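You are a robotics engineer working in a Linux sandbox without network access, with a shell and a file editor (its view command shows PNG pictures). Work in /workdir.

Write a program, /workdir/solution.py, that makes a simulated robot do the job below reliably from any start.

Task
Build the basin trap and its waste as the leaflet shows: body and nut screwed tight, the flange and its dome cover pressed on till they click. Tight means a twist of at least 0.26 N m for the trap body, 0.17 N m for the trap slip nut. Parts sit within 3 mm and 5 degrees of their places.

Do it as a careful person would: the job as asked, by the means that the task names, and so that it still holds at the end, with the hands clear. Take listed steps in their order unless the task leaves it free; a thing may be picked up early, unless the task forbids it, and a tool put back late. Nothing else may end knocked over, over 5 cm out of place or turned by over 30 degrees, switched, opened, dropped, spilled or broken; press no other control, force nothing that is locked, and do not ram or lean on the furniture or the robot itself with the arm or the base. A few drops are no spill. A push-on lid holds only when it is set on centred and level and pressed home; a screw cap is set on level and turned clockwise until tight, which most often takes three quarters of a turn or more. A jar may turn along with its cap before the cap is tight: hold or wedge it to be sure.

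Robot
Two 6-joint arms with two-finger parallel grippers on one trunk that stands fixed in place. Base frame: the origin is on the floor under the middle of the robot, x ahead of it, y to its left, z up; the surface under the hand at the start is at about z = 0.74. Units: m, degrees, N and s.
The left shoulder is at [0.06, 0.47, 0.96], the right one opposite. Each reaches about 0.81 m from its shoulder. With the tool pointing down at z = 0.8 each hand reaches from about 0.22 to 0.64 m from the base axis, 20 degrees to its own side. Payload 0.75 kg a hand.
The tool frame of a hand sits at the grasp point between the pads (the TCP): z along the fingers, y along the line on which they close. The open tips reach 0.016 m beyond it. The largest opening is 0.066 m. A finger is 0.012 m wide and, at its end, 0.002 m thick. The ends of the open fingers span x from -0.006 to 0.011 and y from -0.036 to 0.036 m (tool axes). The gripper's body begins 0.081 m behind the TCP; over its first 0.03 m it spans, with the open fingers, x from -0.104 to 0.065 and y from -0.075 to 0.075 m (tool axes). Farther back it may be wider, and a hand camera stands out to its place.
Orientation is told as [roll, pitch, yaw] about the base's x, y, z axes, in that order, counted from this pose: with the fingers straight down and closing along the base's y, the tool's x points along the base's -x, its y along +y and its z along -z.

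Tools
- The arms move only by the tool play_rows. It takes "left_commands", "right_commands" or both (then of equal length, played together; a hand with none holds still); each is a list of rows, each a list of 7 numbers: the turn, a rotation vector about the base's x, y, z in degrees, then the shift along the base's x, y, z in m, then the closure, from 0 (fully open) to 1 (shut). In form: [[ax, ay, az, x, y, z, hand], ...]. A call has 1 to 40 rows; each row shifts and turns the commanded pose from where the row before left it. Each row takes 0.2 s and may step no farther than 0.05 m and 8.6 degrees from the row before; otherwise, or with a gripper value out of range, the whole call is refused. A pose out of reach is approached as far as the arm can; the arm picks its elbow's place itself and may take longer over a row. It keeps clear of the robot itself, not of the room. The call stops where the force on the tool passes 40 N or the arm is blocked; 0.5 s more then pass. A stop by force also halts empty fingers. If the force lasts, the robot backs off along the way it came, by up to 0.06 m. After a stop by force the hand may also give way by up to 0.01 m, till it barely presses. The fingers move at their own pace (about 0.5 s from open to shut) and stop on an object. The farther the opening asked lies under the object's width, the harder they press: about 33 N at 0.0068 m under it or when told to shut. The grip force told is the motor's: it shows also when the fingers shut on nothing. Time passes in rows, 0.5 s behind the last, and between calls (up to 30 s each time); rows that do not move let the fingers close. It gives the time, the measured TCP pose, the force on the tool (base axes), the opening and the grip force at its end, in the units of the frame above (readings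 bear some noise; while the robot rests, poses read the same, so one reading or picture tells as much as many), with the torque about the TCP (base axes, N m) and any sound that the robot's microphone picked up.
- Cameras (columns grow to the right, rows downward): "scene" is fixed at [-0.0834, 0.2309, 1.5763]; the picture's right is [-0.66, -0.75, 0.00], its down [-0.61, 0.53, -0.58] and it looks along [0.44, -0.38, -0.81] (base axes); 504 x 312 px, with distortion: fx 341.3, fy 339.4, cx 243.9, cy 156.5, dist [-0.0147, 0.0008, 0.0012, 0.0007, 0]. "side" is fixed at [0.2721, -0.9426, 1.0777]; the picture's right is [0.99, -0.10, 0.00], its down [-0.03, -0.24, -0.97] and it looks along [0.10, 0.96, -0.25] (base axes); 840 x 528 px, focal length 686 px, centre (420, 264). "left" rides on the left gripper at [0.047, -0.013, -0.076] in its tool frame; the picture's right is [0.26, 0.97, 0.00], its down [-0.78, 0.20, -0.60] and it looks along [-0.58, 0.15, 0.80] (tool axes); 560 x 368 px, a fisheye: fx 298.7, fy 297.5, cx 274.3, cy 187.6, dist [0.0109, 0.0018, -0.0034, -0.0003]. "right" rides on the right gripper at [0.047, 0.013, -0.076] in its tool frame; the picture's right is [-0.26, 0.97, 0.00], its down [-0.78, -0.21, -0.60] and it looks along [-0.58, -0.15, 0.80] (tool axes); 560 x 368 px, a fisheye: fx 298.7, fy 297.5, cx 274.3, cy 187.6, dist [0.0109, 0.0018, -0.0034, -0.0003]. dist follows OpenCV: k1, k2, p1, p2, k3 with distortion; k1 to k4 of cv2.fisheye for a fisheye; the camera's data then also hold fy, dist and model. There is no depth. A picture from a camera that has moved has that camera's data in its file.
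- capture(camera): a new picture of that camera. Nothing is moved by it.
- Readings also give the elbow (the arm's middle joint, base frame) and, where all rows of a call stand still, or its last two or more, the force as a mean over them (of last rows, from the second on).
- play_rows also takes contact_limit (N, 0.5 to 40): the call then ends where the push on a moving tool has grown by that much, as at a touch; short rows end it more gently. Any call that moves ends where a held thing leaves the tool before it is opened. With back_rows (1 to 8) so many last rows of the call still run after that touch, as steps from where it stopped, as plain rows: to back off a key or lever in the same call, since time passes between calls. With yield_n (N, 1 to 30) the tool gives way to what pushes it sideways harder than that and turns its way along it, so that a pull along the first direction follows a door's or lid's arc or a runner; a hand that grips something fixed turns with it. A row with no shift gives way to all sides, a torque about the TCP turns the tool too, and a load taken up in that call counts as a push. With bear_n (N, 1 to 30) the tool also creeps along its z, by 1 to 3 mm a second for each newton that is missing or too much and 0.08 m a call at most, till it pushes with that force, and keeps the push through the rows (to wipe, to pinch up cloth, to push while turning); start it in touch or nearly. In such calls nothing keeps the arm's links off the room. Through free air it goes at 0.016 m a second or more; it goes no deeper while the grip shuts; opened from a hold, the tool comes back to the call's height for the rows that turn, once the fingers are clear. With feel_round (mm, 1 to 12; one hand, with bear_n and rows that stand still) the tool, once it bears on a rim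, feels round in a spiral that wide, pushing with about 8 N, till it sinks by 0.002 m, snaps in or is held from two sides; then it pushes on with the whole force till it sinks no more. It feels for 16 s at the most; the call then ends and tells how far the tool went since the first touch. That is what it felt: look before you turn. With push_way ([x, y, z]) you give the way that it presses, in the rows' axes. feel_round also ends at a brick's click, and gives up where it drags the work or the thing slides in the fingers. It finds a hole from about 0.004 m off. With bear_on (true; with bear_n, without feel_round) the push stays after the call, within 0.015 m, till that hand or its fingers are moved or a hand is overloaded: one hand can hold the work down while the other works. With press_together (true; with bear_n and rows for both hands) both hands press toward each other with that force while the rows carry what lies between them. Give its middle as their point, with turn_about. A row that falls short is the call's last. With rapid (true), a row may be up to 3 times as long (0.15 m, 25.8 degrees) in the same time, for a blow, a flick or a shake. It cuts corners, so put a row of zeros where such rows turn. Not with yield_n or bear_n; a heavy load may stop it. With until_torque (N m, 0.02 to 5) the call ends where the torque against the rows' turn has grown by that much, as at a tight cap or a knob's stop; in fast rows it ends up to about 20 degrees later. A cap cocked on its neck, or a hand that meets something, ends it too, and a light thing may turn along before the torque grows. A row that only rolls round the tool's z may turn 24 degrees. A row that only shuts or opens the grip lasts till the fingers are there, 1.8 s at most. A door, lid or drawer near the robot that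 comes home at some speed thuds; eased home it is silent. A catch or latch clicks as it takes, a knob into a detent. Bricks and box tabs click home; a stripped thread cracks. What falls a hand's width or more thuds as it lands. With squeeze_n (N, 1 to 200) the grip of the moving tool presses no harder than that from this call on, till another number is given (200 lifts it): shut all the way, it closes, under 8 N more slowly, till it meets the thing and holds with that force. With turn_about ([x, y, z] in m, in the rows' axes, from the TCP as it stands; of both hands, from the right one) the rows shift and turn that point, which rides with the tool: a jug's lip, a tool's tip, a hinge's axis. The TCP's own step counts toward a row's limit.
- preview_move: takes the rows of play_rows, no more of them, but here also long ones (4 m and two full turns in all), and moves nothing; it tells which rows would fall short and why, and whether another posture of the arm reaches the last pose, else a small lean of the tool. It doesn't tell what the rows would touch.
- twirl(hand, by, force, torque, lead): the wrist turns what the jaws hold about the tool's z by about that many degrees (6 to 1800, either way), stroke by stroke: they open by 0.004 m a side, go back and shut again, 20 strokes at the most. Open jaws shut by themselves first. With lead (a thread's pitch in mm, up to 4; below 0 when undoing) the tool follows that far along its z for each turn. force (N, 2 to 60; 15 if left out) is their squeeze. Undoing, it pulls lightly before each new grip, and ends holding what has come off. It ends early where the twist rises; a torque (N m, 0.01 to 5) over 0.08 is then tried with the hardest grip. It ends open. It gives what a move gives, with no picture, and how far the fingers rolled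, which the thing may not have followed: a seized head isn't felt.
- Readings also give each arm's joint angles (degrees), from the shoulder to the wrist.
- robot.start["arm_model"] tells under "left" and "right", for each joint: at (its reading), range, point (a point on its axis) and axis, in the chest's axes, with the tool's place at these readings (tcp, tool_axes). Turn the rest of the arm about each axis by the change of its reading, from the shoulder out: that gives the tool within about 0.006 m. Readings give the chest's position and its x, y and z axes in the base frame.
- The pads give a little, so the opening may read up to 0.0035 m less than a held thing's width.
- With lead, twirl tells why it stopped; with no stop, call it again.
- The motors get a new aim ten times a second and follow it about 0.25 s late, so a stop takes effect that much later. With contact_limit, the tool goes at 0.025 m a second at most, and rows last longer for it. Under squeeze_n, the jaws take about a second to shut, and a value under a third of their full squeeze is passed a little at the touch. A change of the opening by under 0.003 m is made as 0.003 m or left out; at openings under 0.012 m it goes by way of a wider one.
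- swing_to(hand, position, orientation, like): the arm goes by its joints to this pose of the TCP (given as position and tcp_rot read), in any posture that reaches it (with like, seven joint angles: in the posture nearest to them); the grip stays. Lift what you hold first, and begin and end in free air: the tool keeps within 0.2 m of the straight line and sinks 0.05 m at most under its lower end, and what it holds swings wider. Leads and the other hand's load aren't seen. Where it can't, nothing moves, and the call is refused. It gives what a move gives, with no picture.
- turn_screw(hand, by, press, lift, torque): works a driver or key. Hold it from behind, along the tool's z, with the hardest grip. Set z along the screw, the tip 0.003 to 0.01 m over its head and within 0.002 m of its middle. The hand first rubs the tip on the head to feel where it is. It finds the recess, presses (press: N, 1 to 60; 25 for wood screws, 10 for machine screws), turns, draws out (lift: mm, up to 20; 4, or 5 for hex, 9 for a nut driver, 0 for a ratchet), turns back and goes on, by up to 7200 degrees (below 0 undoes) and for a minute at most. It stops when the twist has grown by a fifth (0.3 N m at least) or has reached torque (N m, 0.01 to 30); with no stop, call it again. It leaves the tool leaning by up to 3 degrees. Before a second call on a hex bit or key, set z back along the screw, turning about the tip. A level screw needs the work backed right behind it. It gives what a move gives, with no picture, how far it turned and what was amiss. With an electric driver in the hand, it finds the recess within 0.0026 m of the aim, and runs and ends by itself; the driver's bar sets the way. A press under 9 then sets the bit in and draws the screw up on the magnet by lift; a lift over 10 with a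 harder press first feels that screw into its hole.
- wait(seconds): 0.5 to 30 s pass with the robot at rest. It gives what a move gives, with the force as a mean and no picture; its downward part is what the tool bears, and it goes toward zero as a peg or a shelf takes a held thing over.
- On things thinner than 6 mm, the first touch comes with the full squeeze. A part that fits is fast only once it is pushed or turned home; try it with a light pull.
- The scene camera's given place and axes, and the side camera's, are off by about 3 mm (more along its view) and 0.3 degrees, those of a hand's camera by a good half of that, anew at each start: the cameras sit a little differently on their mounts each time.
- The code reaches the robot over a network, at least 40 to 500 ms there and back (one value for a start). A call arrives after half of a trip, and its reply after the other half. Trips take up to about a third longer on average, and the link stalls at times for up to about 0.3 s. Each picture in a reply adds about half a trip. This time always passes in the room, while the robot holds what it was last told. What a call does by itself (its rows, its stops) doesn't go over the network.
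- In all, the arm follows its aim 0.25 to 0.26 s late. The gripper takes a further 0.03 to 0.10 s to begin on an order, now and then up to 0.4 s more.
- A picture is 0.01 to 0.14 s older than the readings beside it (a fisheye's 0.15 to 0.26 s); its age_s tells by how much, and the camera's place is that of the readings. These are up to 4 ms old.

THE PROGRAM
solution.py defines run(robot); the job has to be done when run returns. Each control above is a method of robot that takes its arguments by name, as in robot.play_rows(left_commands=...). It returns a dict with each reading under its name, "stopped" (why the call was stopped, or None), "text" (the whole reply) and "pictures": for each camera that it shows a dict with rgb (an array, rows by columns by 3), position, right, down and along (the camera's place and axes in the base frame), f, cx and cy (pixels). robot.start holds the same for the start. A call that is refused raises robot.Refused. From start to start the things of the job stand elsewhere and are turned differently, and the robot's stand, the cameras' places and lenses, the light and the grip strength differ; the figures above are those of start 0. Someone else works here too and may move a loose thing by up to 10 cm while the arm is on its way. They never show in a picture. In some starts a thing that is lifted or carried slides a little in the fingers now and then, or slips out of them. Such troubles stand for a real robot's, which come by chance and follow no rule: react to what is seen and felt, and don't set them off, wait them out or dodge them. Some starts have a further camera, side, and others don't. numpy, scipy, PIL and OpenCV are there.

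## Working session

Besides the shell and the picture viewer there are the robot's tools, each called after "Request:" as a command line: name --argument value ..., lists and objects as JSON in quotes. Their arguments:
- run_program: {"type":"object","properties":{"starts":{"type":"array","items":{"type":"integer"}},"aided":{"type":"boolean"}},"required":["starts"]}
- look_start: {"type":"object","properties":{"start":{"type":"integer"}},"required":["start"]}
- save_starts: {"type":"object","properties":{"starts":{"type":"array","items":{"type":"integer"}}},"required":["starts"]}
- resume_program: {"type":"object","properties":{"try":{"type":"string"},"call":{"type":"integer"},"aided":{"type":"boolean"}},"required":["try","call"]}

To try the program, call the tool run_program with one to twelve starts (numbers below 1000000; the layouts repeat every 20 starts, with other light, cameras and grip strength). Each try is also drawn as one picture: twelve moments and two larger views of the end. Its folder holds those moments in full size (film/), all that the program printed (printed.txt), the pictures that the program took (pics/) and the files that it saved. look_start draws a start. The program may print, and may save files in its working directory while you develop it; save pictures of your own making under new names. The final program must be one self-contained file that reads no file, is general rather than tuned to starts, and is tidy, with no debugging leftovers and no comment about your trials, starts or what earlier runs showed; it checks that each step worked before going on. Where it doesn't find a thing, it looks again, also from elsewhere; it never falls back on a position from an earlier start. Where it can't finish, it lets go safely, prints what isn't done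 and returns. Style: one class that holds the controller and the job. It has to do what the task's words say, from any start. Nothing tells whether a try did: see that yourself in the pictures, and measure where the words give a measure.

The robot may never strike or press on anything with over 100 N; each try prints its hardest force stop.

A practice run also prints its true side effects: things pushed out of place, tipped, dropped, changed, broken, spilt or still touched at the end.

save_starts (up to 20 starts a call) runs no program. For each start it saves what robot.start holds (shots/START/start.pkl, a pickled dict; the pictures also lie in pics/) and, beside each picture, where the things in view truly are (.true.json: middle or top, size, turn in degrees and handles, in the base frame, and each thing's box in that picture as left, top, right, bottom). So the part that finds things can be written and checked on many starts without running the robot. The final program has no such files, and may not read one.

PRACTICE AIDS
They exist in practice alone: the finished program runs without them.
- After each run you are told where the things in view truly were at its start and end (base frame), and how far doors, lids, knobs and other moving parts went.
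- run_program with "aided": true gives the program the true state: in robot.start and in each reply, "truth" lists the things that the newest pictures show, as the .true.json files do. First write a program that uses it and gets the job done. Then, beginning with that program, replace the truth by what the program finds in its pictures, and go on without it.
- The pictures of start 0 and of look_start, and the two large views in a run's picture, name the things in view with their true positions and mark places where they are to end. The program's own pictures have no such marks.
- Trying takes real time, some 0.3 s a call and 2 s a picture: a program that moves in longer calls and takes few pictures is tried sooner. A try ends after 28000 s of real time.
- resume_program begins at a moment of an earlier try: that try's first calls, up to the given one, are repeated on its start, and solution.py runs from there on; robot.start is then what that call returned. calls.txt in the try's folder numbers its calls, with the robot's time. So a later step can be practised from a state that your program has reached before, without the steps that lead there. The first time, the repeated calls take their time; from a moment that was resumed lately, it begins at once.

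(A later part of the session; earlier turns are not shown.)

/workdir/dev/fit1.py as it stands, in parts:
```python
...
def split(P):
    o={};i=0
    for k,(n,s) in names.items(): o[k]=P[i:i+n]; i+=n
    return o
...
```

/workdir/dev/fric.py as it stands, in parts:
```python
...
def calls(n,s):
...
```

Request:
run_program --starts '[221,222,224,226,229,230,232,233]'

```text
start 221: the program ran to its end; ended at 2124 s after 1048 calls; force stops 0; side effects: none; picture: runs/049_start221/film.png
truly, at the start (base frame, m): trap bowl middle [0.326, 0.047, 0.773], turned -19.0 degrees; large trap seal middle [0.369, 0.145, 0.757], turned -90.0 degrees; trap inlet pipe middle [0.567, 0.005, 0.8], turned -14.0 degrees; trap cone washer middle [0.434, 0.235, 0.758], turned -90.0 degrees; trap slip ring middle [0.354, 0.235, 0.756], turned -90.0 degrees; hair catcher basket middle [0.501, 0.216, 0.767], turned 50.0 degrees; trap body middle [0.491, -0.09, 0.776], turned -16.0 degrees; trap slip nut middle [0.348, -0.146, 0.76], turned 142.0 degrees; basin waste flange middle [0.477, -0.297, 0.764], turned -13.0 degrees; waste dome cover middle [0.333, -0.278, 0.752], turned -24.0 degrees; teal work board middle [0.444, 0.01, 0.753], turned -90.0 degrees; basin trap leaflet middle [0.735, 0.043, 0.873], turned -86.0 degrees
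truly, at the end (base frame, m): trap bowl middle [0.335, 0.03, 0.773], turned 6.0 degrees; large trap seal middle [0.334, 0.03, 0.786], turned -126.0 degrees; trap inlet pipe middle [0.334, 0.03, 0.866], turned -46.0 degrees; trap cone washer middle [0.335, 0.03, 0.873], turned -102.0 degrees; trap slip ring middle [0.335, 0.03, 0.878], turned -104.0 degrees; hair catcher basket middle [0.335, 0.03, 0.944], turned 20.0 degrees; trap body middle [0.323, 0.036, 0.829], turned 154.0 degrees; trap slip nut middle [0.335, 0.03, 0.872], turned 150.0 degrees; basin waste flange middle [0.334, 0.03, 0.926], turned 59.0 degrees; waste dome cover middle [0.335, 0.03, 0.962], turned 126.0 degrees
truly, parts that move: heated towel rail switch slides from 0 (shut) to 13 (open) mm: 0 at the start, 0 to 0 on the way, 0 at the end
Setback: the seal is not on the stack
Setback: the body is not where it was
Done: bowl, seal, body (0.43 N m), pipe, washer, ring, nut (0.33 N m), flange (clicked), basket, dome (clicked)

start 222: the program ran to its end; ended at 2236 s after 1092 calls; force stops 0; side effects: none; picture: runs/049_start222/film.png
truly, at the start (base frame, m): trap bowl middle [0.387, -0.065, 0.773], turned 29.0 degrees; large trap seal middle [0.294, 0.142, 0.757], turned -88.0 degrees; trap inlet pipe middle [0.499, 0.223, 0.8], turned 30.0 degrees; trap cone washer middle [0.356, 0.234, 0.758], turned -88.0 degrees; trap slip ring middle [0.276, 0.231, 0.756], turned -88.0 degrees; hair catcher basket middle [0.494, 0.125, 0.767], turned 174.0 degrees; trap body middle [0.502, -0.055, 0.774], turned 43.0 degrees; trap slip nut middle [0.382, -0.15, 0.76], turned -57.0 degrees; basin waste flange middle [0.352, -0.343, 0.763], turned 147.0 degrees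; waste dome cover middle [0.402, -0.235, 0.755], turned -107.0 degrees; teal work board middle [0.374, 0.009, 0.753], turned -88.0 degrees; basin trap leaflet middle [0.707, -0.002, 0.873], turned -82.0 degrees
truly, at the end (base frame, m): trap bowl middle [0.298, 0.019, 0.773], turned 18.0 degrees; large trap seal middle [0.298, 0.018, 0.786], turned 35.0 degrees; trap inlet pipe middle [0.297, 0.019, 0.866], turned -15.0 degrees; trap cone washer middle [0.298, 0.018, 0.873], turned -139.0 degrees; trap slip ring middle [0.298, 0.018, 0.878], turned -107.0 degrees; hair catcher basket middle [0.298, 0.019, 0.944], turned 163.0 degrees; trap body middle [0.297, 0.005, 0.829], turned -90.0 degrees; trap slip nut middle [0.298, 0.019, 0.872], turned -47.0 degrees; basin waste flange middle [0.297, 0.019, 0.926], turned -102.0 degrees; waste dome cover middle [0.298, 0.019, 0.962], turned -37.0 degrees
Setback: the flange has been moved
Done: bowl, seal, body (0.43 N m), pipe, washer, ring, nut (0.33 N m), flange (clicked), basket, dome (clicked)

start 224: the program ran to its end; ended at 1422 s after 505 calls; force stops 0; side effects: none; picture: runs/049_start224/film.png
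truly, at the start (base frame, m): trap bowl middle [0.435, -0.005, 0.773], turned 169.0 degrees; large trap seal middle [0.375, 0.194, 0.757], turned -91.0 degrees; trap inlet pipe middle [0.526, 0.186, 0.8], turned -90.0 degrees; trap cone washer middle [0.441, 0.294, 0.758], turned -91.0 degrees; trap slip ring middle [0.361, 0.295, 0.756], turned -91.0 degrees; hair catcher basket middle [0.586, 0.221, 0.767], turned 56.0 degrees; trap body middle [0.542, -0.081, 0.789], turned -91.0 degrees; trap slip nut middle [0.358, 0.027, 0.76], turned -11.0 degrees; basin waste flange middle [0.459, -0.238, 0.764], turned -168.0 degrees; waste dome cover middle [0.349, -0.185, 0.755], turned 176.0 degrees; teal work board middle [0.448, 0.069, 0.753], turned -91.0 degrees
truly, at the end (base frame, m): trap bowl middle [0.335, -0.038, 0.773], turned 154.0 degrees; large trap seal middle [0.335, -0.038, 0.786], turned 163.0 degrees; trap inlet pipe middle [0.526, 0.186, 0.8], turned -90.0 degrees; trap cone washer middle [0.441, 0.294, 0.758], turned -91.0 degrees; trap slip ring middle [0.361, 0.295, 0.756], turned -91.0 degrees; hair catcher basket middle [0.586, 0.221, 0.767], turned 56.0 degrees; trap body middle [0.472, -0.072, 0.79], turned 64.0 degrees; trap slip nut middle [0.338, 0.093, 0.76], turned -11.0 degrees; basin waste flange middle [0.459, -0.238, 0.764], turned -168.0 degrees; waste dome cover middle [0.349, -0.185, 0.755], turned 176.0 degrees
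truly, parts that move: heated towel rail switch slides from 0 (shut) to 13 (open) mm: 0 at the start, 0 to 0 on the way, 0 at the end
Setback: the body has been moved
Setback: the body is not where it was
Setback: the body is not where it was
Setback: the body is not where it was
Setback: found no way to take the body
Setback: found no way to take the body
Setback: the body is not where it was
Setback: found no way to take the body
Done: bowl, seal
Not done: body, pipe, washer, ring, nut, flange, basket, dome

start 226: the program ran to its end; ended at 1962 s after 913 calls; force stops 0; side effects: none; picture: runs/049_start226/film.png
truly, at the start (base frame, m): trap bowl middle [0.378, -0.153, 0.773], turned 179.0 degrees; large trap seal middle [0.397, 0.094, 0.757], turned -88.0 degrees; trap inlet pipe middle [0.558, 0.22, 0.8], turned -107.0 degrees; trap cone washer middle [0.459, 0.185, 0.758], turned -88.0 degrees; trap slip ring middle [0.379, 0.183, 0.756], turned -88.0 degrees; hair catcher basket middle [0.619, 0.158, 0.767], turned 38.0 degrees; trap body middle [0.55, -0.101, 0.774], turned 39.0 degrees; trap slip nut middle [0.354, -0.074, 0.76], turned -60.0 degrees; basin waste flange middle [0.507, -0.211, 0.771], turned 133.0 degrees; waste dome cover middle [0.403, -0.284, 0.755], turned -173.0 degrees; teal work board middle [0.476, -0.039, 0.753], turned -88.0 degrees
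truly, at the end (base frame, m): trap bowl middle [0.353, 0.036, 0.773], turned 109.0 degrees; large trap seal middle [0.352, 0.037, 0.786], turned 134.0 degrees; trap inlet pipe middle [0.354, 0.036, 0.866], turned 54.0 degrees; trap cone washer middle [0.353, 0.036, 0.873], turned 35.0 degrees; trap slip ring middle [0.353, 0.036, 0.878], turned 100.0 degrees; hair catcher basket middle [0.355, 0.037, 0.944], turned 15.0 degrees; trap body middle [0.34, 0.038, 0.829], turned 174.0 degrees; trap slip nut middle [0.353, 0.036, 0.872], turned 167.0 degrees; basin waste flange middle [0.354, 0.036, 0.926], turned 164.0 degrees; waste dome cover middle [0.355, 0.037, 0.962], turned 72.0 degrees
Done: bowl, seal, body (0.39 N m), pipe, washer, ring, nut (0.32 N m), flange (clicked), basket, dome (clicked)

start 229: the program ran to its end; ended at 1839 s after 1025 calls; force stops 1, the hardest at 41 N; side effects: none; picture: runs/049_start229/film.png
truly, at the start (base frame, m): trap bowl middle [0.414, -0.083, 0.773], turned 151.0 degrees; large trap seal middle [0.347, 0.092, 0.757], turned -87.0 degrees; trap inlet pipe middle [0.63, 0.261, 0.755], turned 114.0 degrees; trap cone washer middle [0.406, 0.191, 0.758], turned -87.0 degrees; trap slip ring middle [0.327, 0.186, 0.756], turned -87.0 degrees; hair catcher basket middle [0.54, 0.047, 0.767], turned -60.0 degrees; trap body middle [0.502, -0.187, 0.776], turned 15.0 degrees; trap slip nut middle [0.308, -0.268, 0.76], turned -61.0 degrees; basin waste flange middle [0.56, -0.271, 0.771], turned 14.0 degrees; waste dome cover middle [0.439, -0.302, 0.755], turned -2.0 degrees; teal work board middle [0.429, -0.033, 0.753], turned -87.0 degrees
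truly, at the end (base frame, m): trap bowl middle [0.315, 0.026, 0.773], turned 144.0 degrees; large trap seal middle [0.314, 0.026, 0.786], turned -73.0 degrees; trap inlet pipe middle [0.315, 0.027, 0.866], turned -128.0 degrees; trap cone washer middle [0.315, 0.027, 0.873], turned -106.0 degrees; trap slip ring middle [0.315, 0.026, 0.878], turned -128.0 degrees; hair catcher basket middle [0.315, 0.027, 0.944], turned -72.0 degrees; trap body middle [0.327, 0.031, 0.829], turned 22.0 degrees; trap slip nut middle [0.315, 0.026, 0.872], turned -156.0 degrees; basin waste flange middle [0.316, 0.026, 0.926], turned 52.0 degrees; waste dome cover middle [0.315, 0.027, 0.962], turned 167.0 degrees
Done: bowl, seal, body (0.45 N m), pipe, washer, ring, nut (0.30 N m), flange, basket, dome (clicked)

start 230: the program ran to its end; ended at 1784 s after 1013 calls; force stops 0; side effects: none; picture: runs/049_start230/film.png
truly, at the start (base frame, m): trap bowl middle [0.301, -0.035, 0.773], turned -128.0 degrees; large trap seal middle [0.319, 0.095, 0.757], turned -90.0 degrees; trap inlet pipe middle [0.476, 0.275, 0.792], turned 108.0 degrees; trap cone washer middle [0.384, 0.185, 0.758], turned -90.0 degrees; trap slip ring middle [0.304, 0.185, 0.756], turned -90.0 degrees; hair catcher basket middle [0.456, 0.108, 0.767], turned 2.0 degrees; trap body middle [0.495, 0.01, 0.774], turned -138.0 degrees; trap slip nut middle [0.319, -0.133, 0.76], turned -26.0 degrees; basin waste flange middle [0.439, -0.213, 0.771], turned 153.0 degrees; waste dome cover middle [0.332, -0.357, 0.747], turned 117.0 degrees; teal work board middle [0.394, -0.04, 0.753], turned -90.0 degrees
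truly, at the end (base frame, m): trap bowl middle [0.288, 0.005, 0.773], turned 176.0 degrees; large trap seal middle [0.288, 0.005, 0.786], turned -175.0 degrees; trap inlet pipe middle [0.288, 0.005, 0.866], turned 59.0 degrees; trap cone washer middle [0.288, 0.005, 0.873], turned -128.0 degrees; trap slip ring middle [0.288, 0.005, 0.878], turned -133.0 degrees; hair catcher basket middle [0.289, 0.004, 0.944], turned -15.0 degrees; trap body middle [0.279, 0.014, 0.829], turned 135.0 degrees; trap slip nut middle [0.288, 0.005, 0.872], turned -19.0 degrees; basin waste flange middle [0.288, 0.005, 0.926], turned 173.0 degrees; waste dome cover middle [0.289, 0.004, 0.962], turned -96.0 degrees
Done: bowl, seal, body (0.43 N m), pipe, washer, ring, nut (0.32 N m), flange (clicked), basket, dome (clicked)

start 232: the program ran to its end; ended at 2528 s after 1076 calls; force stops 0; side effects: none; picture: runs/049_start232/film.png
truly, at the start (base frame, m): trap bowl middle [0.33, -0.096, 0.773], turned -105.0 degrees; large trap seal middle [0.319, -0.005, 0.757], turned -90.0 degrees; trap inlet pipe middle [0.445, 0.173, 0.792], turned -24.0 degrees; trap cone washer middle [0.384, 0.085, 0.758], turned -90.0 degrees; trap slip ring middle [0.304, 0.085, 0.756], turned -90.0 degrees; hair catcher basket middle [0.45, 0.062, 0.767], turned 89.0 degrees; trap body middle [0.501, -0.077, 0.774], turned -123.0 degrees; trap slip nut middle [0.29, -0.191, 0.76], turned 142.0 degrees; basin waste flange middle [0.29, -0.454, 0.763], turned -67.0 degrees; waste dome cover middle [0.492, -0.423, 0.752], turned 85.0 degrees; teal work board middle [0.394, -0.14, 0.753], turned -90.0 degrees; basin trap leaflet middle [0.695, -0.205, 0.873], turned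 -92.0 degrees
truly, at the end (base frame, m): trap bowl middle [0.283, -0.069, 0.773], turned -153.0 degrees; large trap seal middle [0.283, -0.07, 0.786], turned -47.0 degrees; trap inlet pipe middle [0.284, -0.07, 0.866], turned -41.0 degrees; trap cone washer middle [0.198, -0.102, 0.743], turned 88.0 degrees; trap slip ring middle [0.304, 0.085, 0.756], turned -90.0 degrees; hair catcher basket middle [0.45, 0.062, 0.767], turned 89.0 degrees; trap body middle [0.293, -0.078, 0.829], turned -40.0 degrees; trap slip nut middle [0.29, -0.191, 0.76], turned 142.0 degrees; basin waste flange middle [0.29, -0.454, 0.763], turned -67.0 degrees; waste dome cover middle [0.492, -0.424, 0.752], turned 84.0 degrees
truly, parts that move: heated towel rail switch slides from 0 (shut) to 13 (open) mm: 0 at the start, 0 to 0 on the way, 0 at the end
Setback: the arm was stopped: stopped in row 7 (right hand): the held thing left the tool; the commanded pose is now the measured one
Setback: the arm was stopped: stopped in row 13 (right hand): the held thing left the tool; the commanded pose is now the measured one
Setback: the washer is not on the stack
Setback: the washer is not on the stack
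Setback: the washer is not to be seen
Setback: the washer is not on the stack
Setback: the washer is not to be seen
Setback: the washer is not to be seen
Setback: the washer is not to be seen
Setback: the washer is not to be seen
Done: bowl, seal, body (0.42 N m), pipe
Not done: washer, ring, nut, flange, basket, dome

start 233: the program ran to its end; ended at 2347 s after 1199 calls; force stops 0; side effects: none; picture: runs/049_start233/film.png
truly, at the start (base frame, m): trap bowl middle [0.453, -0.082, 0.773], turned -129.0 degrees; large trap seal middle [0.369, 0.184, 0.757], turned -90.0 degrees; trap inlet pipe middle [0.543, 0.1, 0.8], turned -42.0 degrees; trap cone washer middle [0.434, 0.285, 0.758], turned -90.0 degrees; trap slip ring middle [0.354, 0.285, 0.756], turned -90.0 degrees; hair catcher basket middle [0.548, 0.373, 0.759], turned 128.0 degrees; trap body middle [0.539, -0.088, 0.789], turned -90.0 degrees; trap slip nut middle [0.353, 0.109, 0.76], turned 78.0 degrees; basin waste flange middle [0.364, -0.26, 0.763], turned -115.0 degrees; waste dome cover middle [0.343, -0.143, 0.755], turned -143.0 degrees; teal work board middle [0.444, 0.06, 0.753], turned -90.0 degrees
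truly, at the end (base frame, m): trap bowl middle [0.333, -0.028, 0.773], turned -147.0 degrees; large trap seal middle [0.332, -0.028, 0.786], turned 180.0 degrees; trap inlet pipe middle [0.333, -0.028, 0.866], turned -121.0 degrees; trap cone washer middle [0.333, -0.028, 0.873], turned -172.0 degrees; trap slip ring middle [0.333, -0.028, 0.878], turned 137.0 degrees; hair catcher basket middle [0.333, -0.028, 0.944], turned 104.0 degrees; trap body middle [0.343, -0.019, 0.829], turned 42.0 degrees; trap slip nut middle [0.333, -0.028, 0.872], turned -72.0 degrees; basin waste flange middle [0.333, -0.028, 0.926], turned -95.0 degrees; waste dome cover middle [0.333, -0.028, 0.962], turned 130.0 degrees
Setback: the nut is not where it was
Setback: the nut has been moved
Done: bowl, seal, body (0.41 N m), pipe, washer, ring, nut (0.30 N m), flange (clicked), basket, dome (clicked)
```

View /workdir/runs/049_start224/film.png

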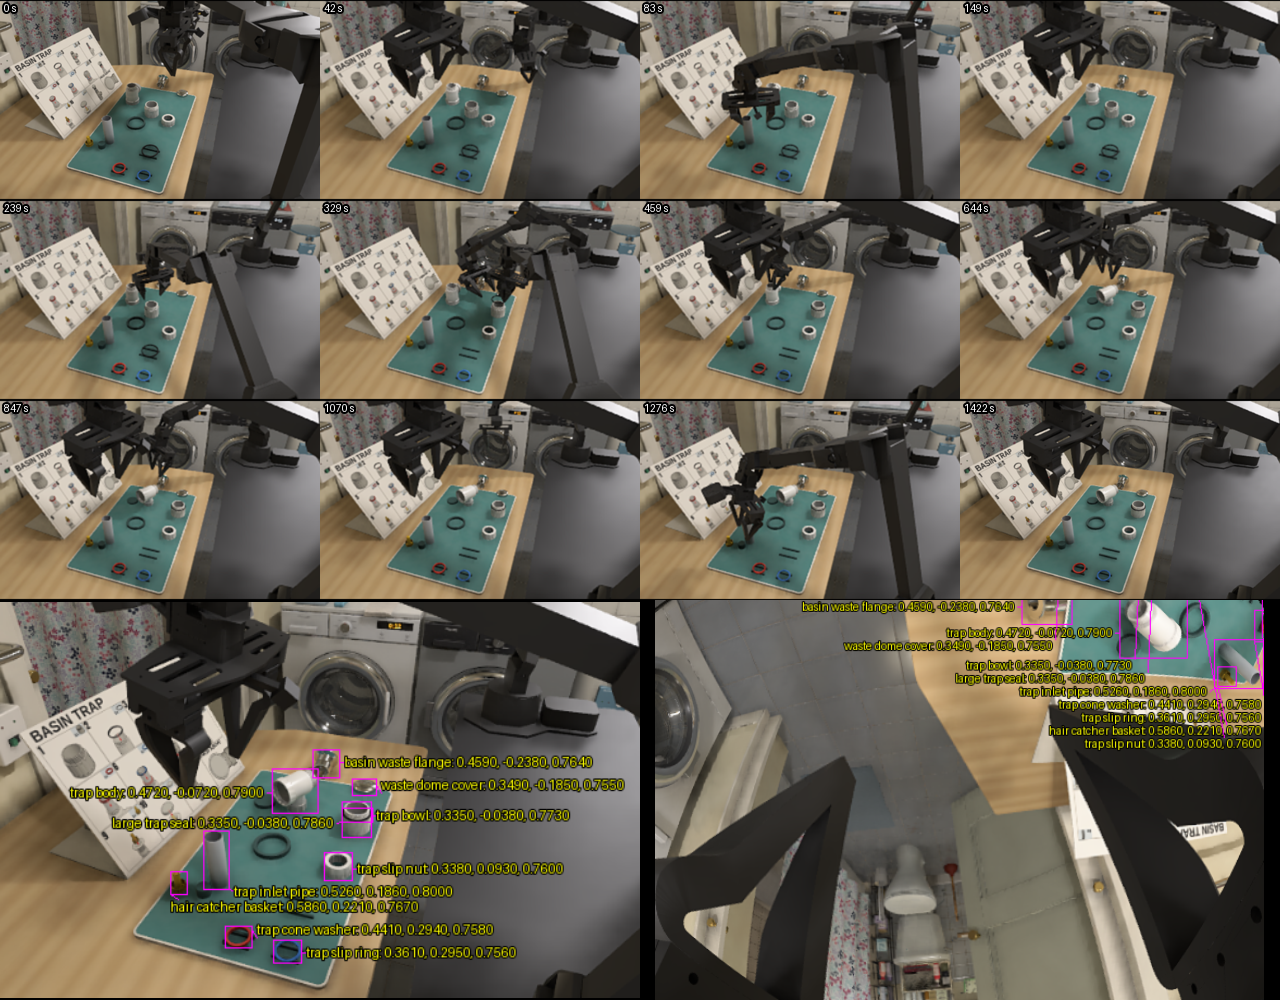

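```bash
cd /workdir; cat dev/picsheet.py; cat dev/replay.py; grep -n capture runs/049_start224/calls.txt | awk '{printf "%s@%s ", $1,$2}' | sed 's/[0-9]*://g'; ls runs/049_start224/pics | head -5; ls runs/049_start224/pics | wc -l
```

```text
"""picsheet.py RUN START COLS CROP calls... -> v/a.png"""
import sys,glob,cv2,numpy as np
sys.path.insert(0,'/workdir/dev'); from cam0 import sheet
d=glob.glob('/workdir/runs/%03d_start%s'%(int(sys.argv[1]),sys.argv[2]))[0]; cols=int(sys.argv[3]); crop=int(sys.argv[4]); ims=[]
num=lambda f:int(f.split('/')[-1].split('_')[0])
files=sorted([f for f in glob.glob(d+'/pics/*.png') if num(f)>0],key=num)
calls=[int(l.split()[0]) for l in open(d+'/calls.txt') if 'capture' in l]
F=dict(zip(calls,files))
for n in sys.argv[5:]:
    f=F[int(n)]; im=cv2.imread(f)[::-1,::-1].copy()
    if crop: im=cv2.resize(im[max(0,230-crop//2):230+crop//2,280-crop//2:280+crop//2],(400,400),interpolation=cv2.INTER_CUBIC)
    cv2.putText(im,'%s %s'%(n,f.split('/')[-1]),(3,16),0,.55,(0,255,255),2); ims.append(im)
cv2.imwrite('/workdir/v/a.png',sheet(ims,cols))
"""shots of a final-build run, from its saved pictures"""
exec(open('/workdir/dev/lib.py').read())
import json
class R(TrapBuilder):
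    def steer(s,arm,path,*a,**k): arm.q=path[-1]
    def swing(s,arm,q): arm.q=q
    def snap(s,arm):
        f=s.files[arm.name].pop(0); d=json.load(open(f[:-3]+'json')); cam=pose(d['position'],Rotation.from_matrix(np.column_stack([d[k] for k in('right','down','along')])).as_matrix())
        arm.q=backward(arm.name,cam@inverse(arm.mount),HOME); d['rgb']=cv2.imread(f)[...,::-1]
        s.robot.capture=lambda camera:dict(text='',pictures={camera:d}); sh=TrapBuilder.snap(s,arm); sh.n=int(f.split('/')[-1].split('_')[0]); return sh
    def between_calls(s,a,b):
        s.files={h:sorted([f for f in glob.glob(s.dir+'/pics/*_%s.png'%h) if a<=int(f.split('/')[-1].split('_')[0])<=b],key=lambda f:int(f.split('/')[-1].split('_')[0])) for h in HANDS}
    def shots(s,a,b):
        s.between_calls(a,b); out=[]
        for arm in s.arms:
            while s.files[arm.name]: out.append(s.look(arm))
            arm.q=HOME
        return out
def replayed(run,start):
    b=R(SimpleNamespace(start=pickle.load(open('/workdir/shots/%d/start.pkl'%start,'rb')))); b.dir=rundir(run,start)
    b.between_calls(1,1e9); b.first=b.survey(); b.leaflet=find_leaflet(b.first); return b
4@9.0 6@15.7 8@21.1 10@24.2 12@27.4 14@31.2 17@42.7 19@49.5 21@55.1 23@58.0 25@61.3 27@65.1 30@77.9 32@82.7 34@86.9 36@92.7 38@101.0 40@104.6 44@115.7 46@120.8 48@125.8 50@132.5 52@140.0 54@143.8 59@181.1 61@185.0 71@201.4 73@205.0 85@225.4 90@239.8 93@245.4 104@263.8 106@267.4 117@285.7 123@303.2 125@307.1 131@316.1 134@328.5 135@329.0 136@329.5 140@336.1 141@336.5 148@348.5 149@348.9 154@355.2 156@358.9 161@381.1 178@413.3 180@420.8 186@444.2 188@448.1 197@462.5 199@467.8 209@484.1 214@496.6 217@502.3 225@519.5 227@525.0 229@530.8 231@537.5 233@545.4 235@549.4 239@560.7 241@565.3 243@570.2 245@576.7 247@583.0 249@586.5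 253@607.2 255@612.8 257@617.4 259@622.5 263@645.3 272@665.0 274@669.5 276@674.1 278@680.8 280@687.8 282@691.0 286@702.2 288@709.3 290@715.6 292@722.3 294@729.4 296@732.5 300@752.6 302@757.7 304@762.7 306@767.8 310@789.5 319@808.2 321@812.3 323@815.8 325@821.7 327@828.4 329@831.6 333@842.8 335@847.1 337@851.6 339@856.0 341@862.4 343@865.8 348@889.9 356@907.5 358@911.5 360@915.1 362@921.5 364@929.5 366@934.0 370@945.5 372@950.8 374@956.0 376@962.4 378@970.1 380@974.4 386@1018.1 388@1023.2 390@1029.0 392@1034.8 394@1041.2 396@1044.5 400@1055.5 402@1060.1 404@1064.2 406@1070.3 408@1077.4 410@1080.5 415@1103.9 420@1150.0 422@1154.4 424@1158.9 426@1164.7 428@1171.2 430@1174.0 434@1185.0 436@1190.7 438@1196.5 440@1203.4 442@1210.0 444@1213.3 449@1231.3 453@1248.5 462@1268.1 464@1272.0 466@1276.3 468@1282.8 470@1288.9 472@1292.5 476@1303.6 478@1308.4 480@1313.5 482@1319.1 484@1325.3 486@1328.6 490@1348.2 492@1353.1 495@1368.1 497@1371.2 499@1376.2 501@1382.4 000_left.json
000_left.png
000_right.json
000_right.png
000_scene.json
328
```

```bash
cd /workdir && python dev/picsheet.py 49 224 3 0 178 180 186 188 197 199 209 214 217 && sed -n '160,226p' runs/049_start224/calls.txt | tr '\n' ';'
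```

```text
160 380.8 s play_rows;161 381.1 s capture;162 382.5 s play_rows;163 385.4 s play_rows;164 387.3 s play_rows;165 389.5 s play_rows;166 391.7 s play_rows;167 393.8 s play_rows;168 396.0 s play_rows;169 398.2 s play_rows;170 400.4 s play_rows;171 402.6 s play_rows;172 404.8 s play_rows;173 407.0 s play_rows;174 408.9 s play_rows;175 410.0 s play_rows;176 412.0 s play_rows;177 413.0 s play_rows;178 413.3 s capture;179 420.6 s play_rows;180 420.8 s capture;181 429.1 s play_rows;182 435.6 s play_rows;183 436.6 s swing_to;184 443.0 s play_rows;185 443.9 s play_rows;186 444.2 s capture;187 447.8 s play_rows;188 448.1 s capture;189 449.4 s play_rows;190 452.0 s play_rows;191 453.8 s play_rows;192 455.6 s play_rows;193 457.3 s play_rows;194 459.1 s play_rows;195 460.4 s play_rows;196 462.2 s play_rows;197 462.5 s capture;198 467.5 s play_rows;199 467.8 s capture;200 470.3 s play_rows;201 472.1 s play_rows;202 474.2 s play_rows;203 476.4 s play_rows;204 478.4 s play_rows;205 479.6 s play_rows;206 480.9 s play_rows;207 482.6 s play_rows;208 483.9 s play_rows;209 484.1 s capture;210 489.5 s play_rows;211 490.6 s swing_to;212 495.3 s play_rows;213 496.4 s play_rows;214 496.6 s capture;215 500.3 s play_rows;216 502.1 s play_rows;217 502.3 s capture;218 503.6 s play_rows;219 504.8 s play_rows;220 505.8 s play_rows;221 507.8 s play_rows;222 508.8 s play_rows;223 514.3 s play_rows;224 519.2 s play_rows;225 519.5 s capture;226 524.7 s play_rows;
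```

View /workdir/v/a.png

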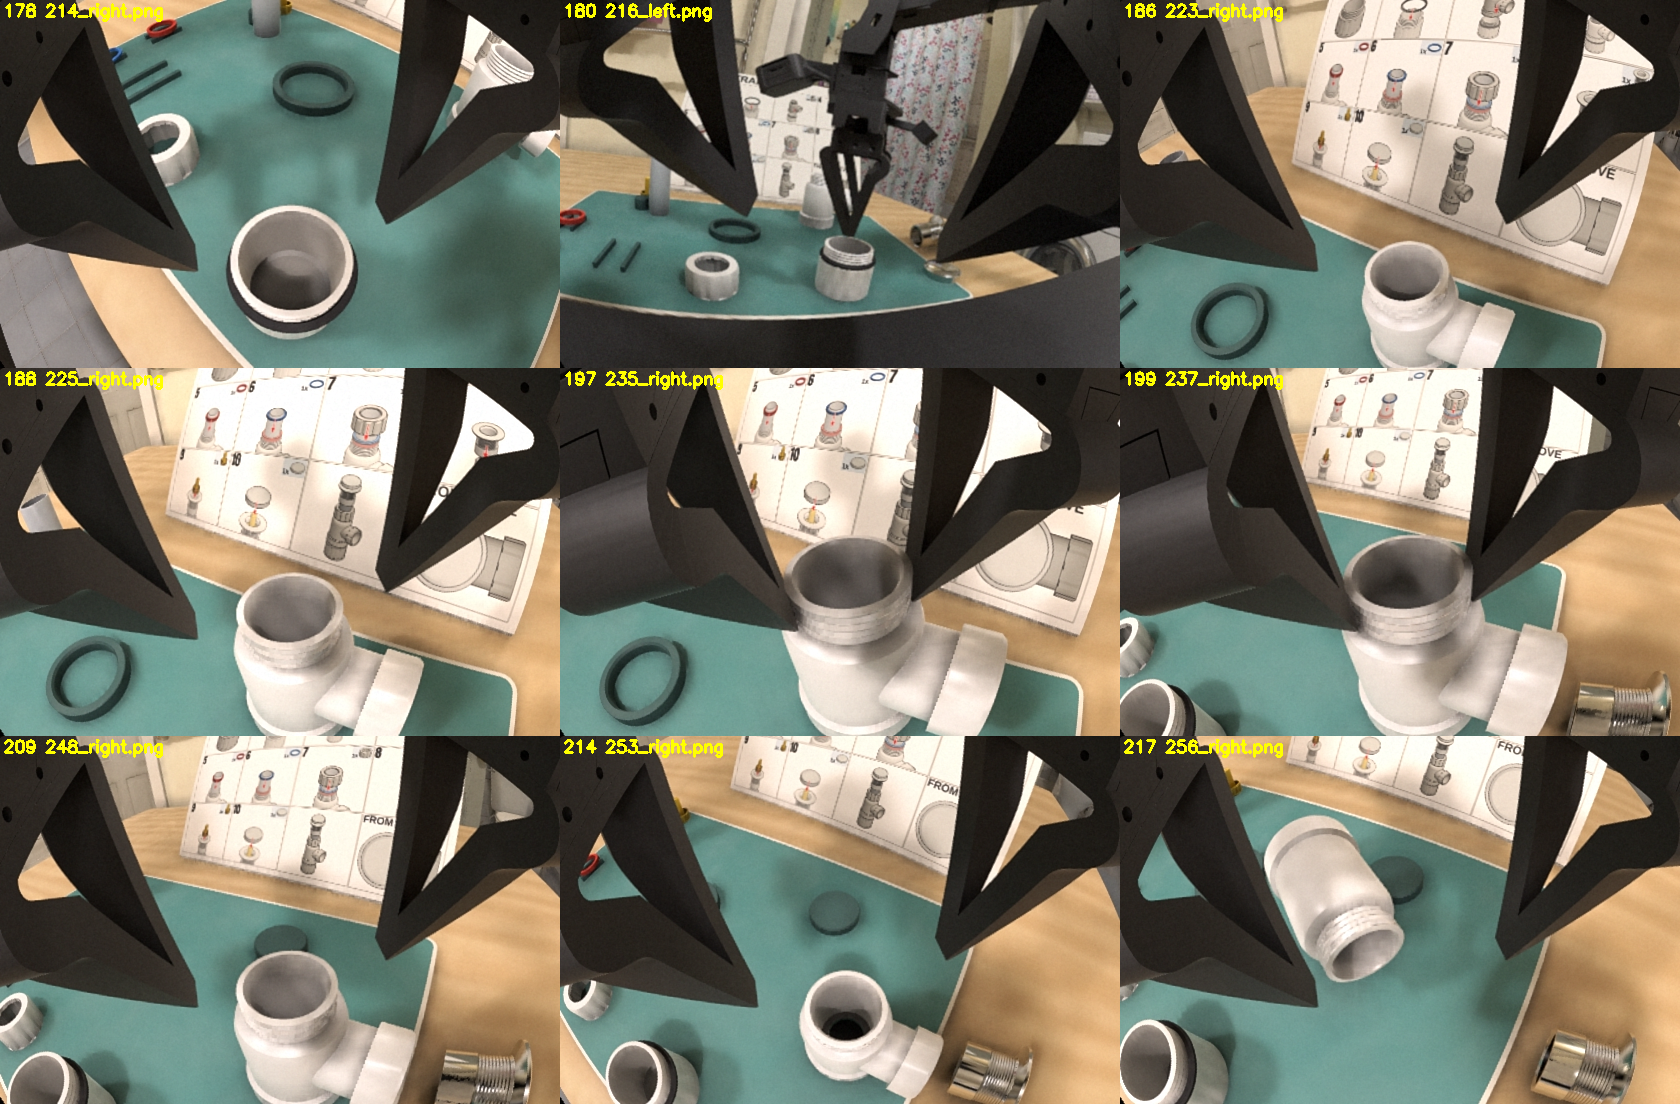

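View /workdir/runs/049_start232/film.png

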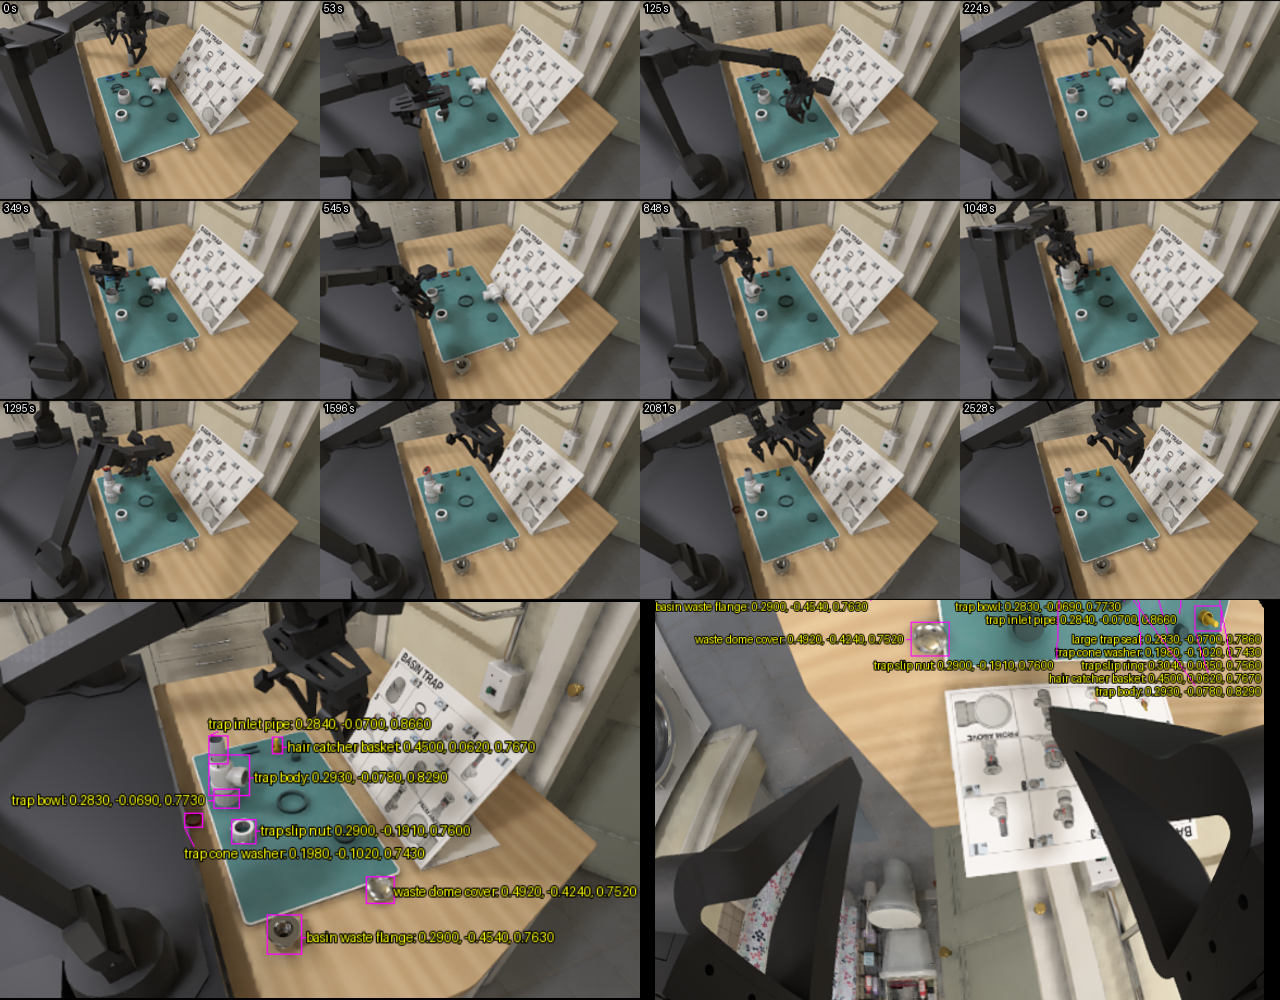

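```bash
cd /workdir && python - <<'E'
import glob
d='runs/049_start232'
num=lambda f:int(f.split('/')[-1].split('_')[0])
files=sorted([f for f in glob.glob(d+'/pics/*.png') if num(f)>0],key=num)
L=[l.split() for l in open(d+'/calls.txt')]
caps=[l for l in L if 'capture' in l]
print(len(files),len(caps))
print(' '.join('%s@%d%s'%(l[0],float(l[1]),f.split('_')[-1][0]) for l,f in zip(caps,files) if int(l[0])>380))
E
```

```text
247 247
394@925r 414@971r 424@995l 528@1118r 531@1130l 538@1155l 541@1159l 551@1175l 554@1190r 555@1190l 556@1191r 559@1195l 560@1196r 577@1230l 578@1230r 583@1238l 585@1240r 591@1264l 594@1270l 601@1281l 604@1295r 605@1295l 606@1296r 609@1300l 610@1300r 625@1327l 626@1327r 631@1333l 633@1336r 639@1356r 660@1395r 662@1404l 668@1429r 687@1463r 689@1469l 703@1497l 705@1501l 707@1506l 709@1512l 711@1520l 713@1523l 717@1535r 719@1539r 721@1544r 723@1551r 725@1560r 727@1564r 731@1579l 734@1590r 736@1596r 738@1603l 741@1615r 761@1653r 763@1661l 769@1686r 783@1711r 785@1717l 798@1748l 800@1751l 802@1756l 804@1762l 806@1770l 808@1774l 812@1786r 814@1790r 816@1794r 818@1801r 820@1809r 822@1813r 826@1828l 829@1840r 834@1853l 836@1858l 838@1862l 840@1867l 842@1874l 844@1877l 848@1890r 850@1895r 852@1901r 854@1907r 856@1914r 858@1919r 862@1934l 865@1946r 867@1952r 869@1959l 872@1971r 904@2034r 906@2043l 921@2077l 923@2081l 925@2085l 927@2092l 929@2099l 931@2102l 935@2114r 937@2118r 939@2122r 941@2128r 943@2136r 945@2142r 949@2157l 952@2169r 957@2182l 959@2186l 961@2191l 963@2196l 965@2202l 967@2206l 971@2218r 973@2222r 975@2228r 977@2236r 979@2244r 981@2248r 985@2264l 988@2275r 993@2288l 995@2292l 997@2296l 999@2302l 1001@2309l 1003@2313l 1007@2325r 1009@2329r 1011@2335r 1013@2341r 1015@2349r 1017@2355r 1021@2370l 1024@2381r 1029@2394l 1031@2397l 1033@2402l 1035@2408l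 1037@2416l 1039@2420l 1043@2432r 1045@2435r 1047@2439r 1049@2444r 1051@2450r 1053@2453r 1057@2469l 1059@2474l 1062@2488r 1064@2493r 1067@2505l 1071@2517r
```

```bash
cd /workdir && python dev/picsheet.py 49 232 5 240 577 578 583 585 601 604 605 606 609 610 625 626 631 633 639 660 662 668 687 689
```

```text
(no output)
```

View /workdir/v/a.png

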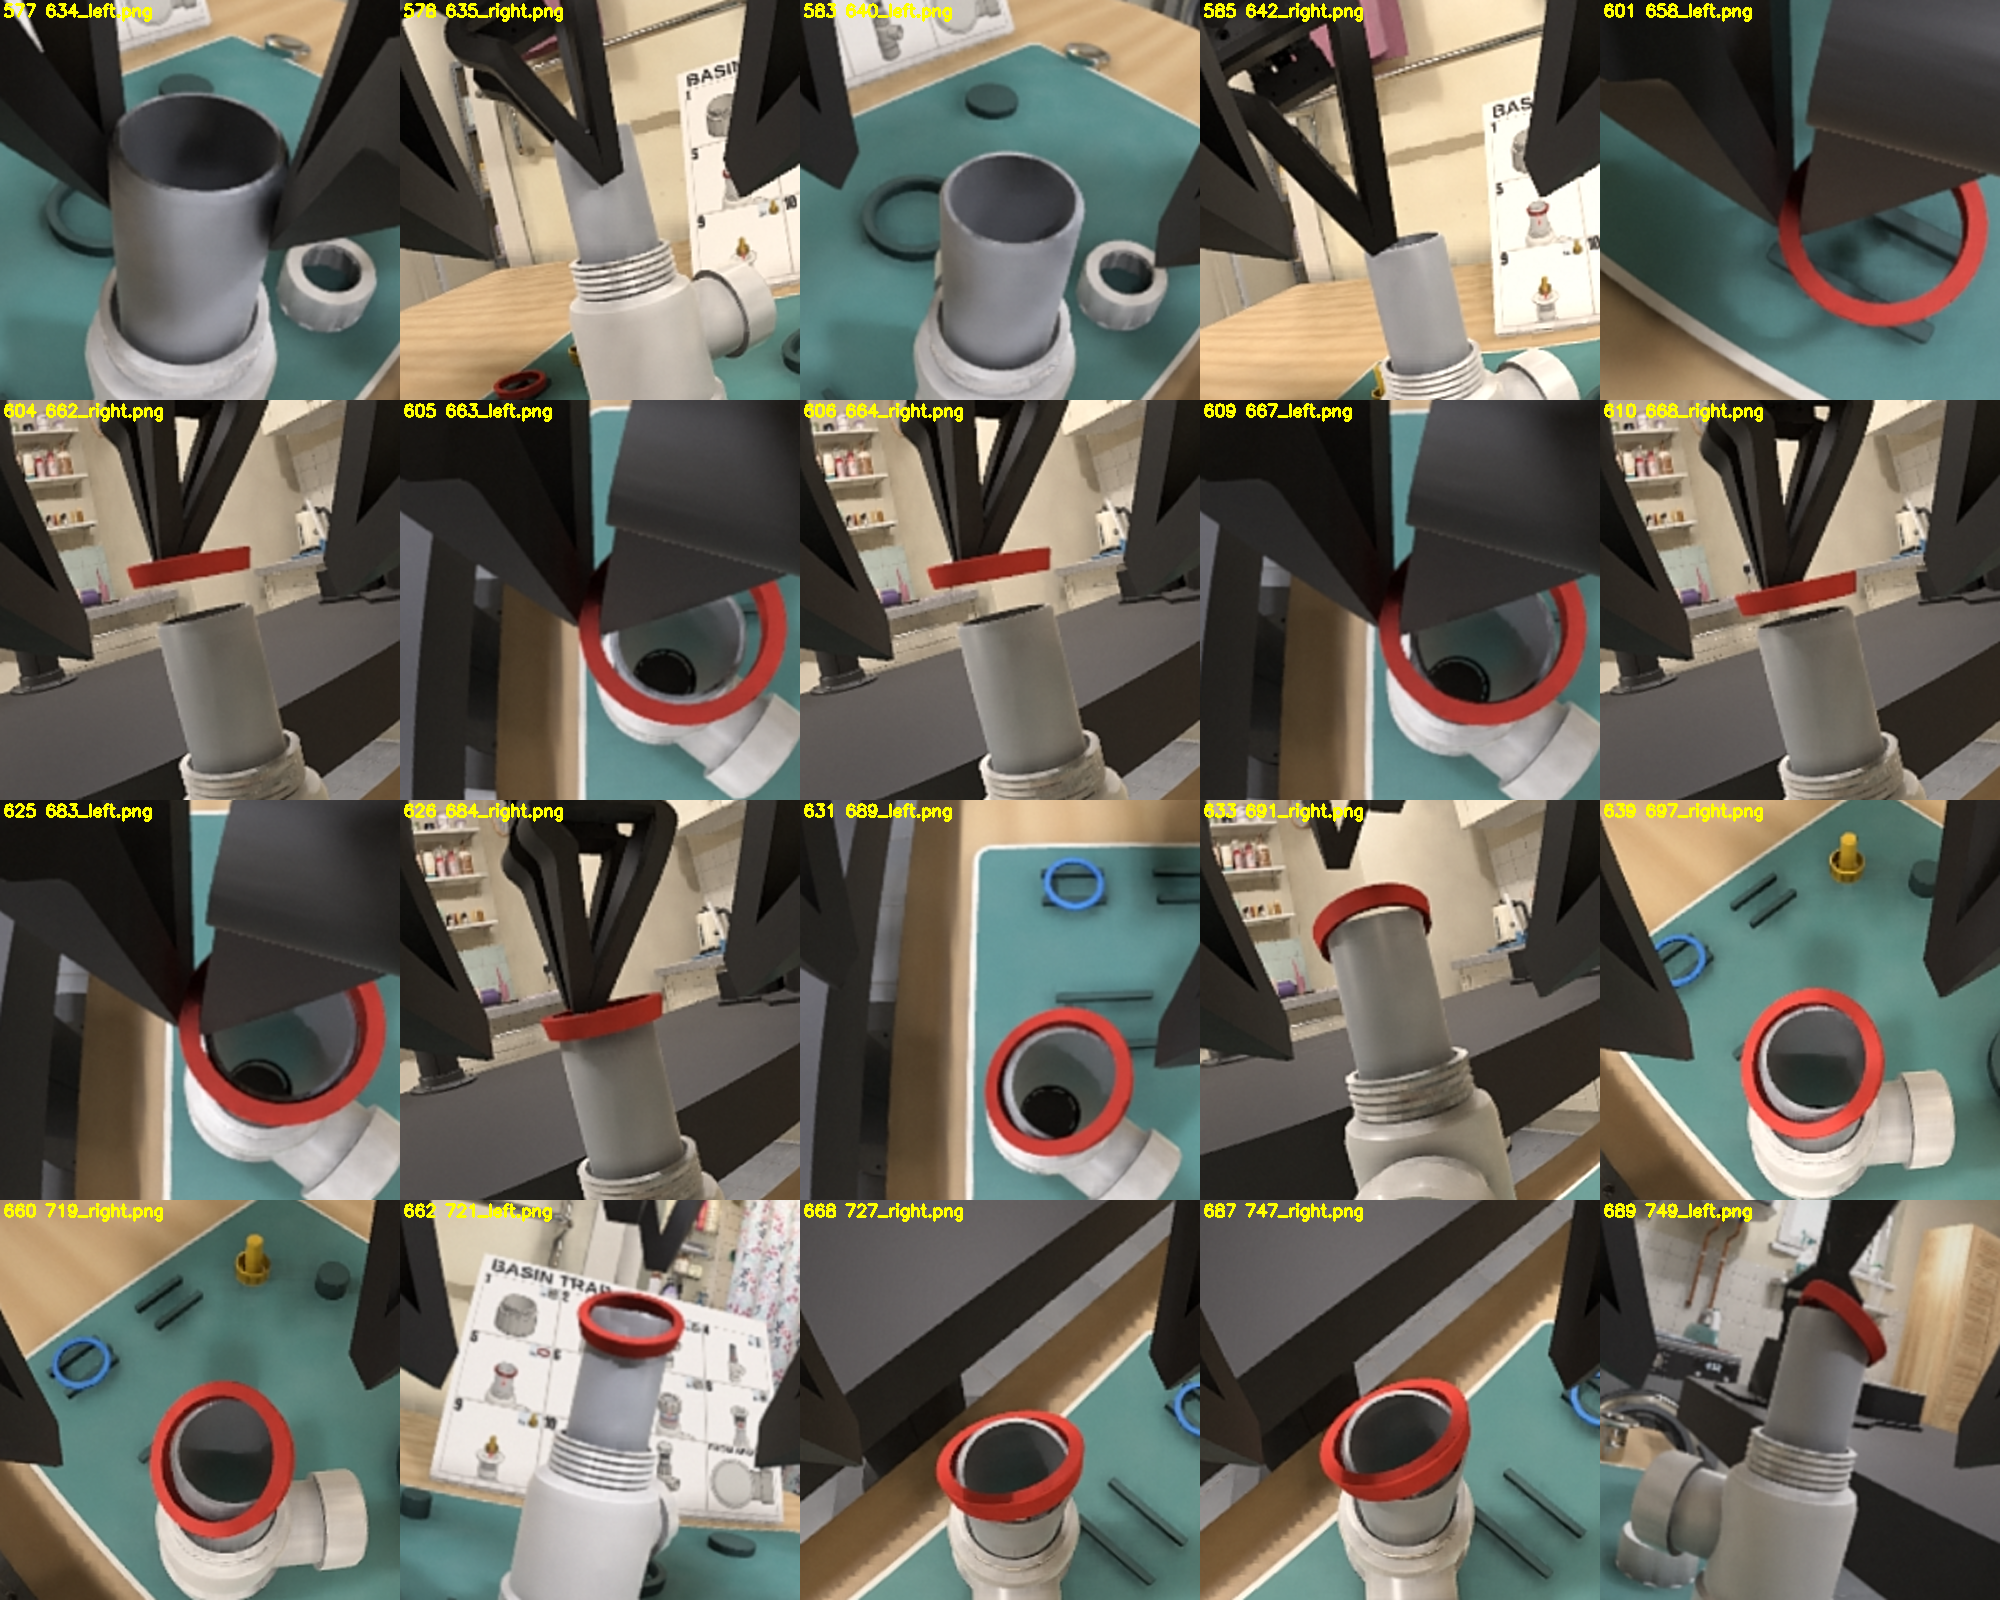

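Request:
save_starts --starts '[221,224,229,232]'

```text
shots/221: start.pkl, pics/000_scene.true.json, pics/000_right.true.json, pics/000_left.true.json, pics/000_side.true.json
shots/224: start.pkl, pics/000_scene.true.json, pics/000_right.true.json, pics/000_left.true.json, pics/000_side.true.json
shots/229: start.pkl, pics/000_scene.true.json, pics/000_right.true.json, pics/000_left.true.json, pics/000_side.true.json
shots/232: start.pkl, pics/000_scene.true.json, pics/000_right.true.json, pics/000_left.true.json, pics/000_side.true.json
```

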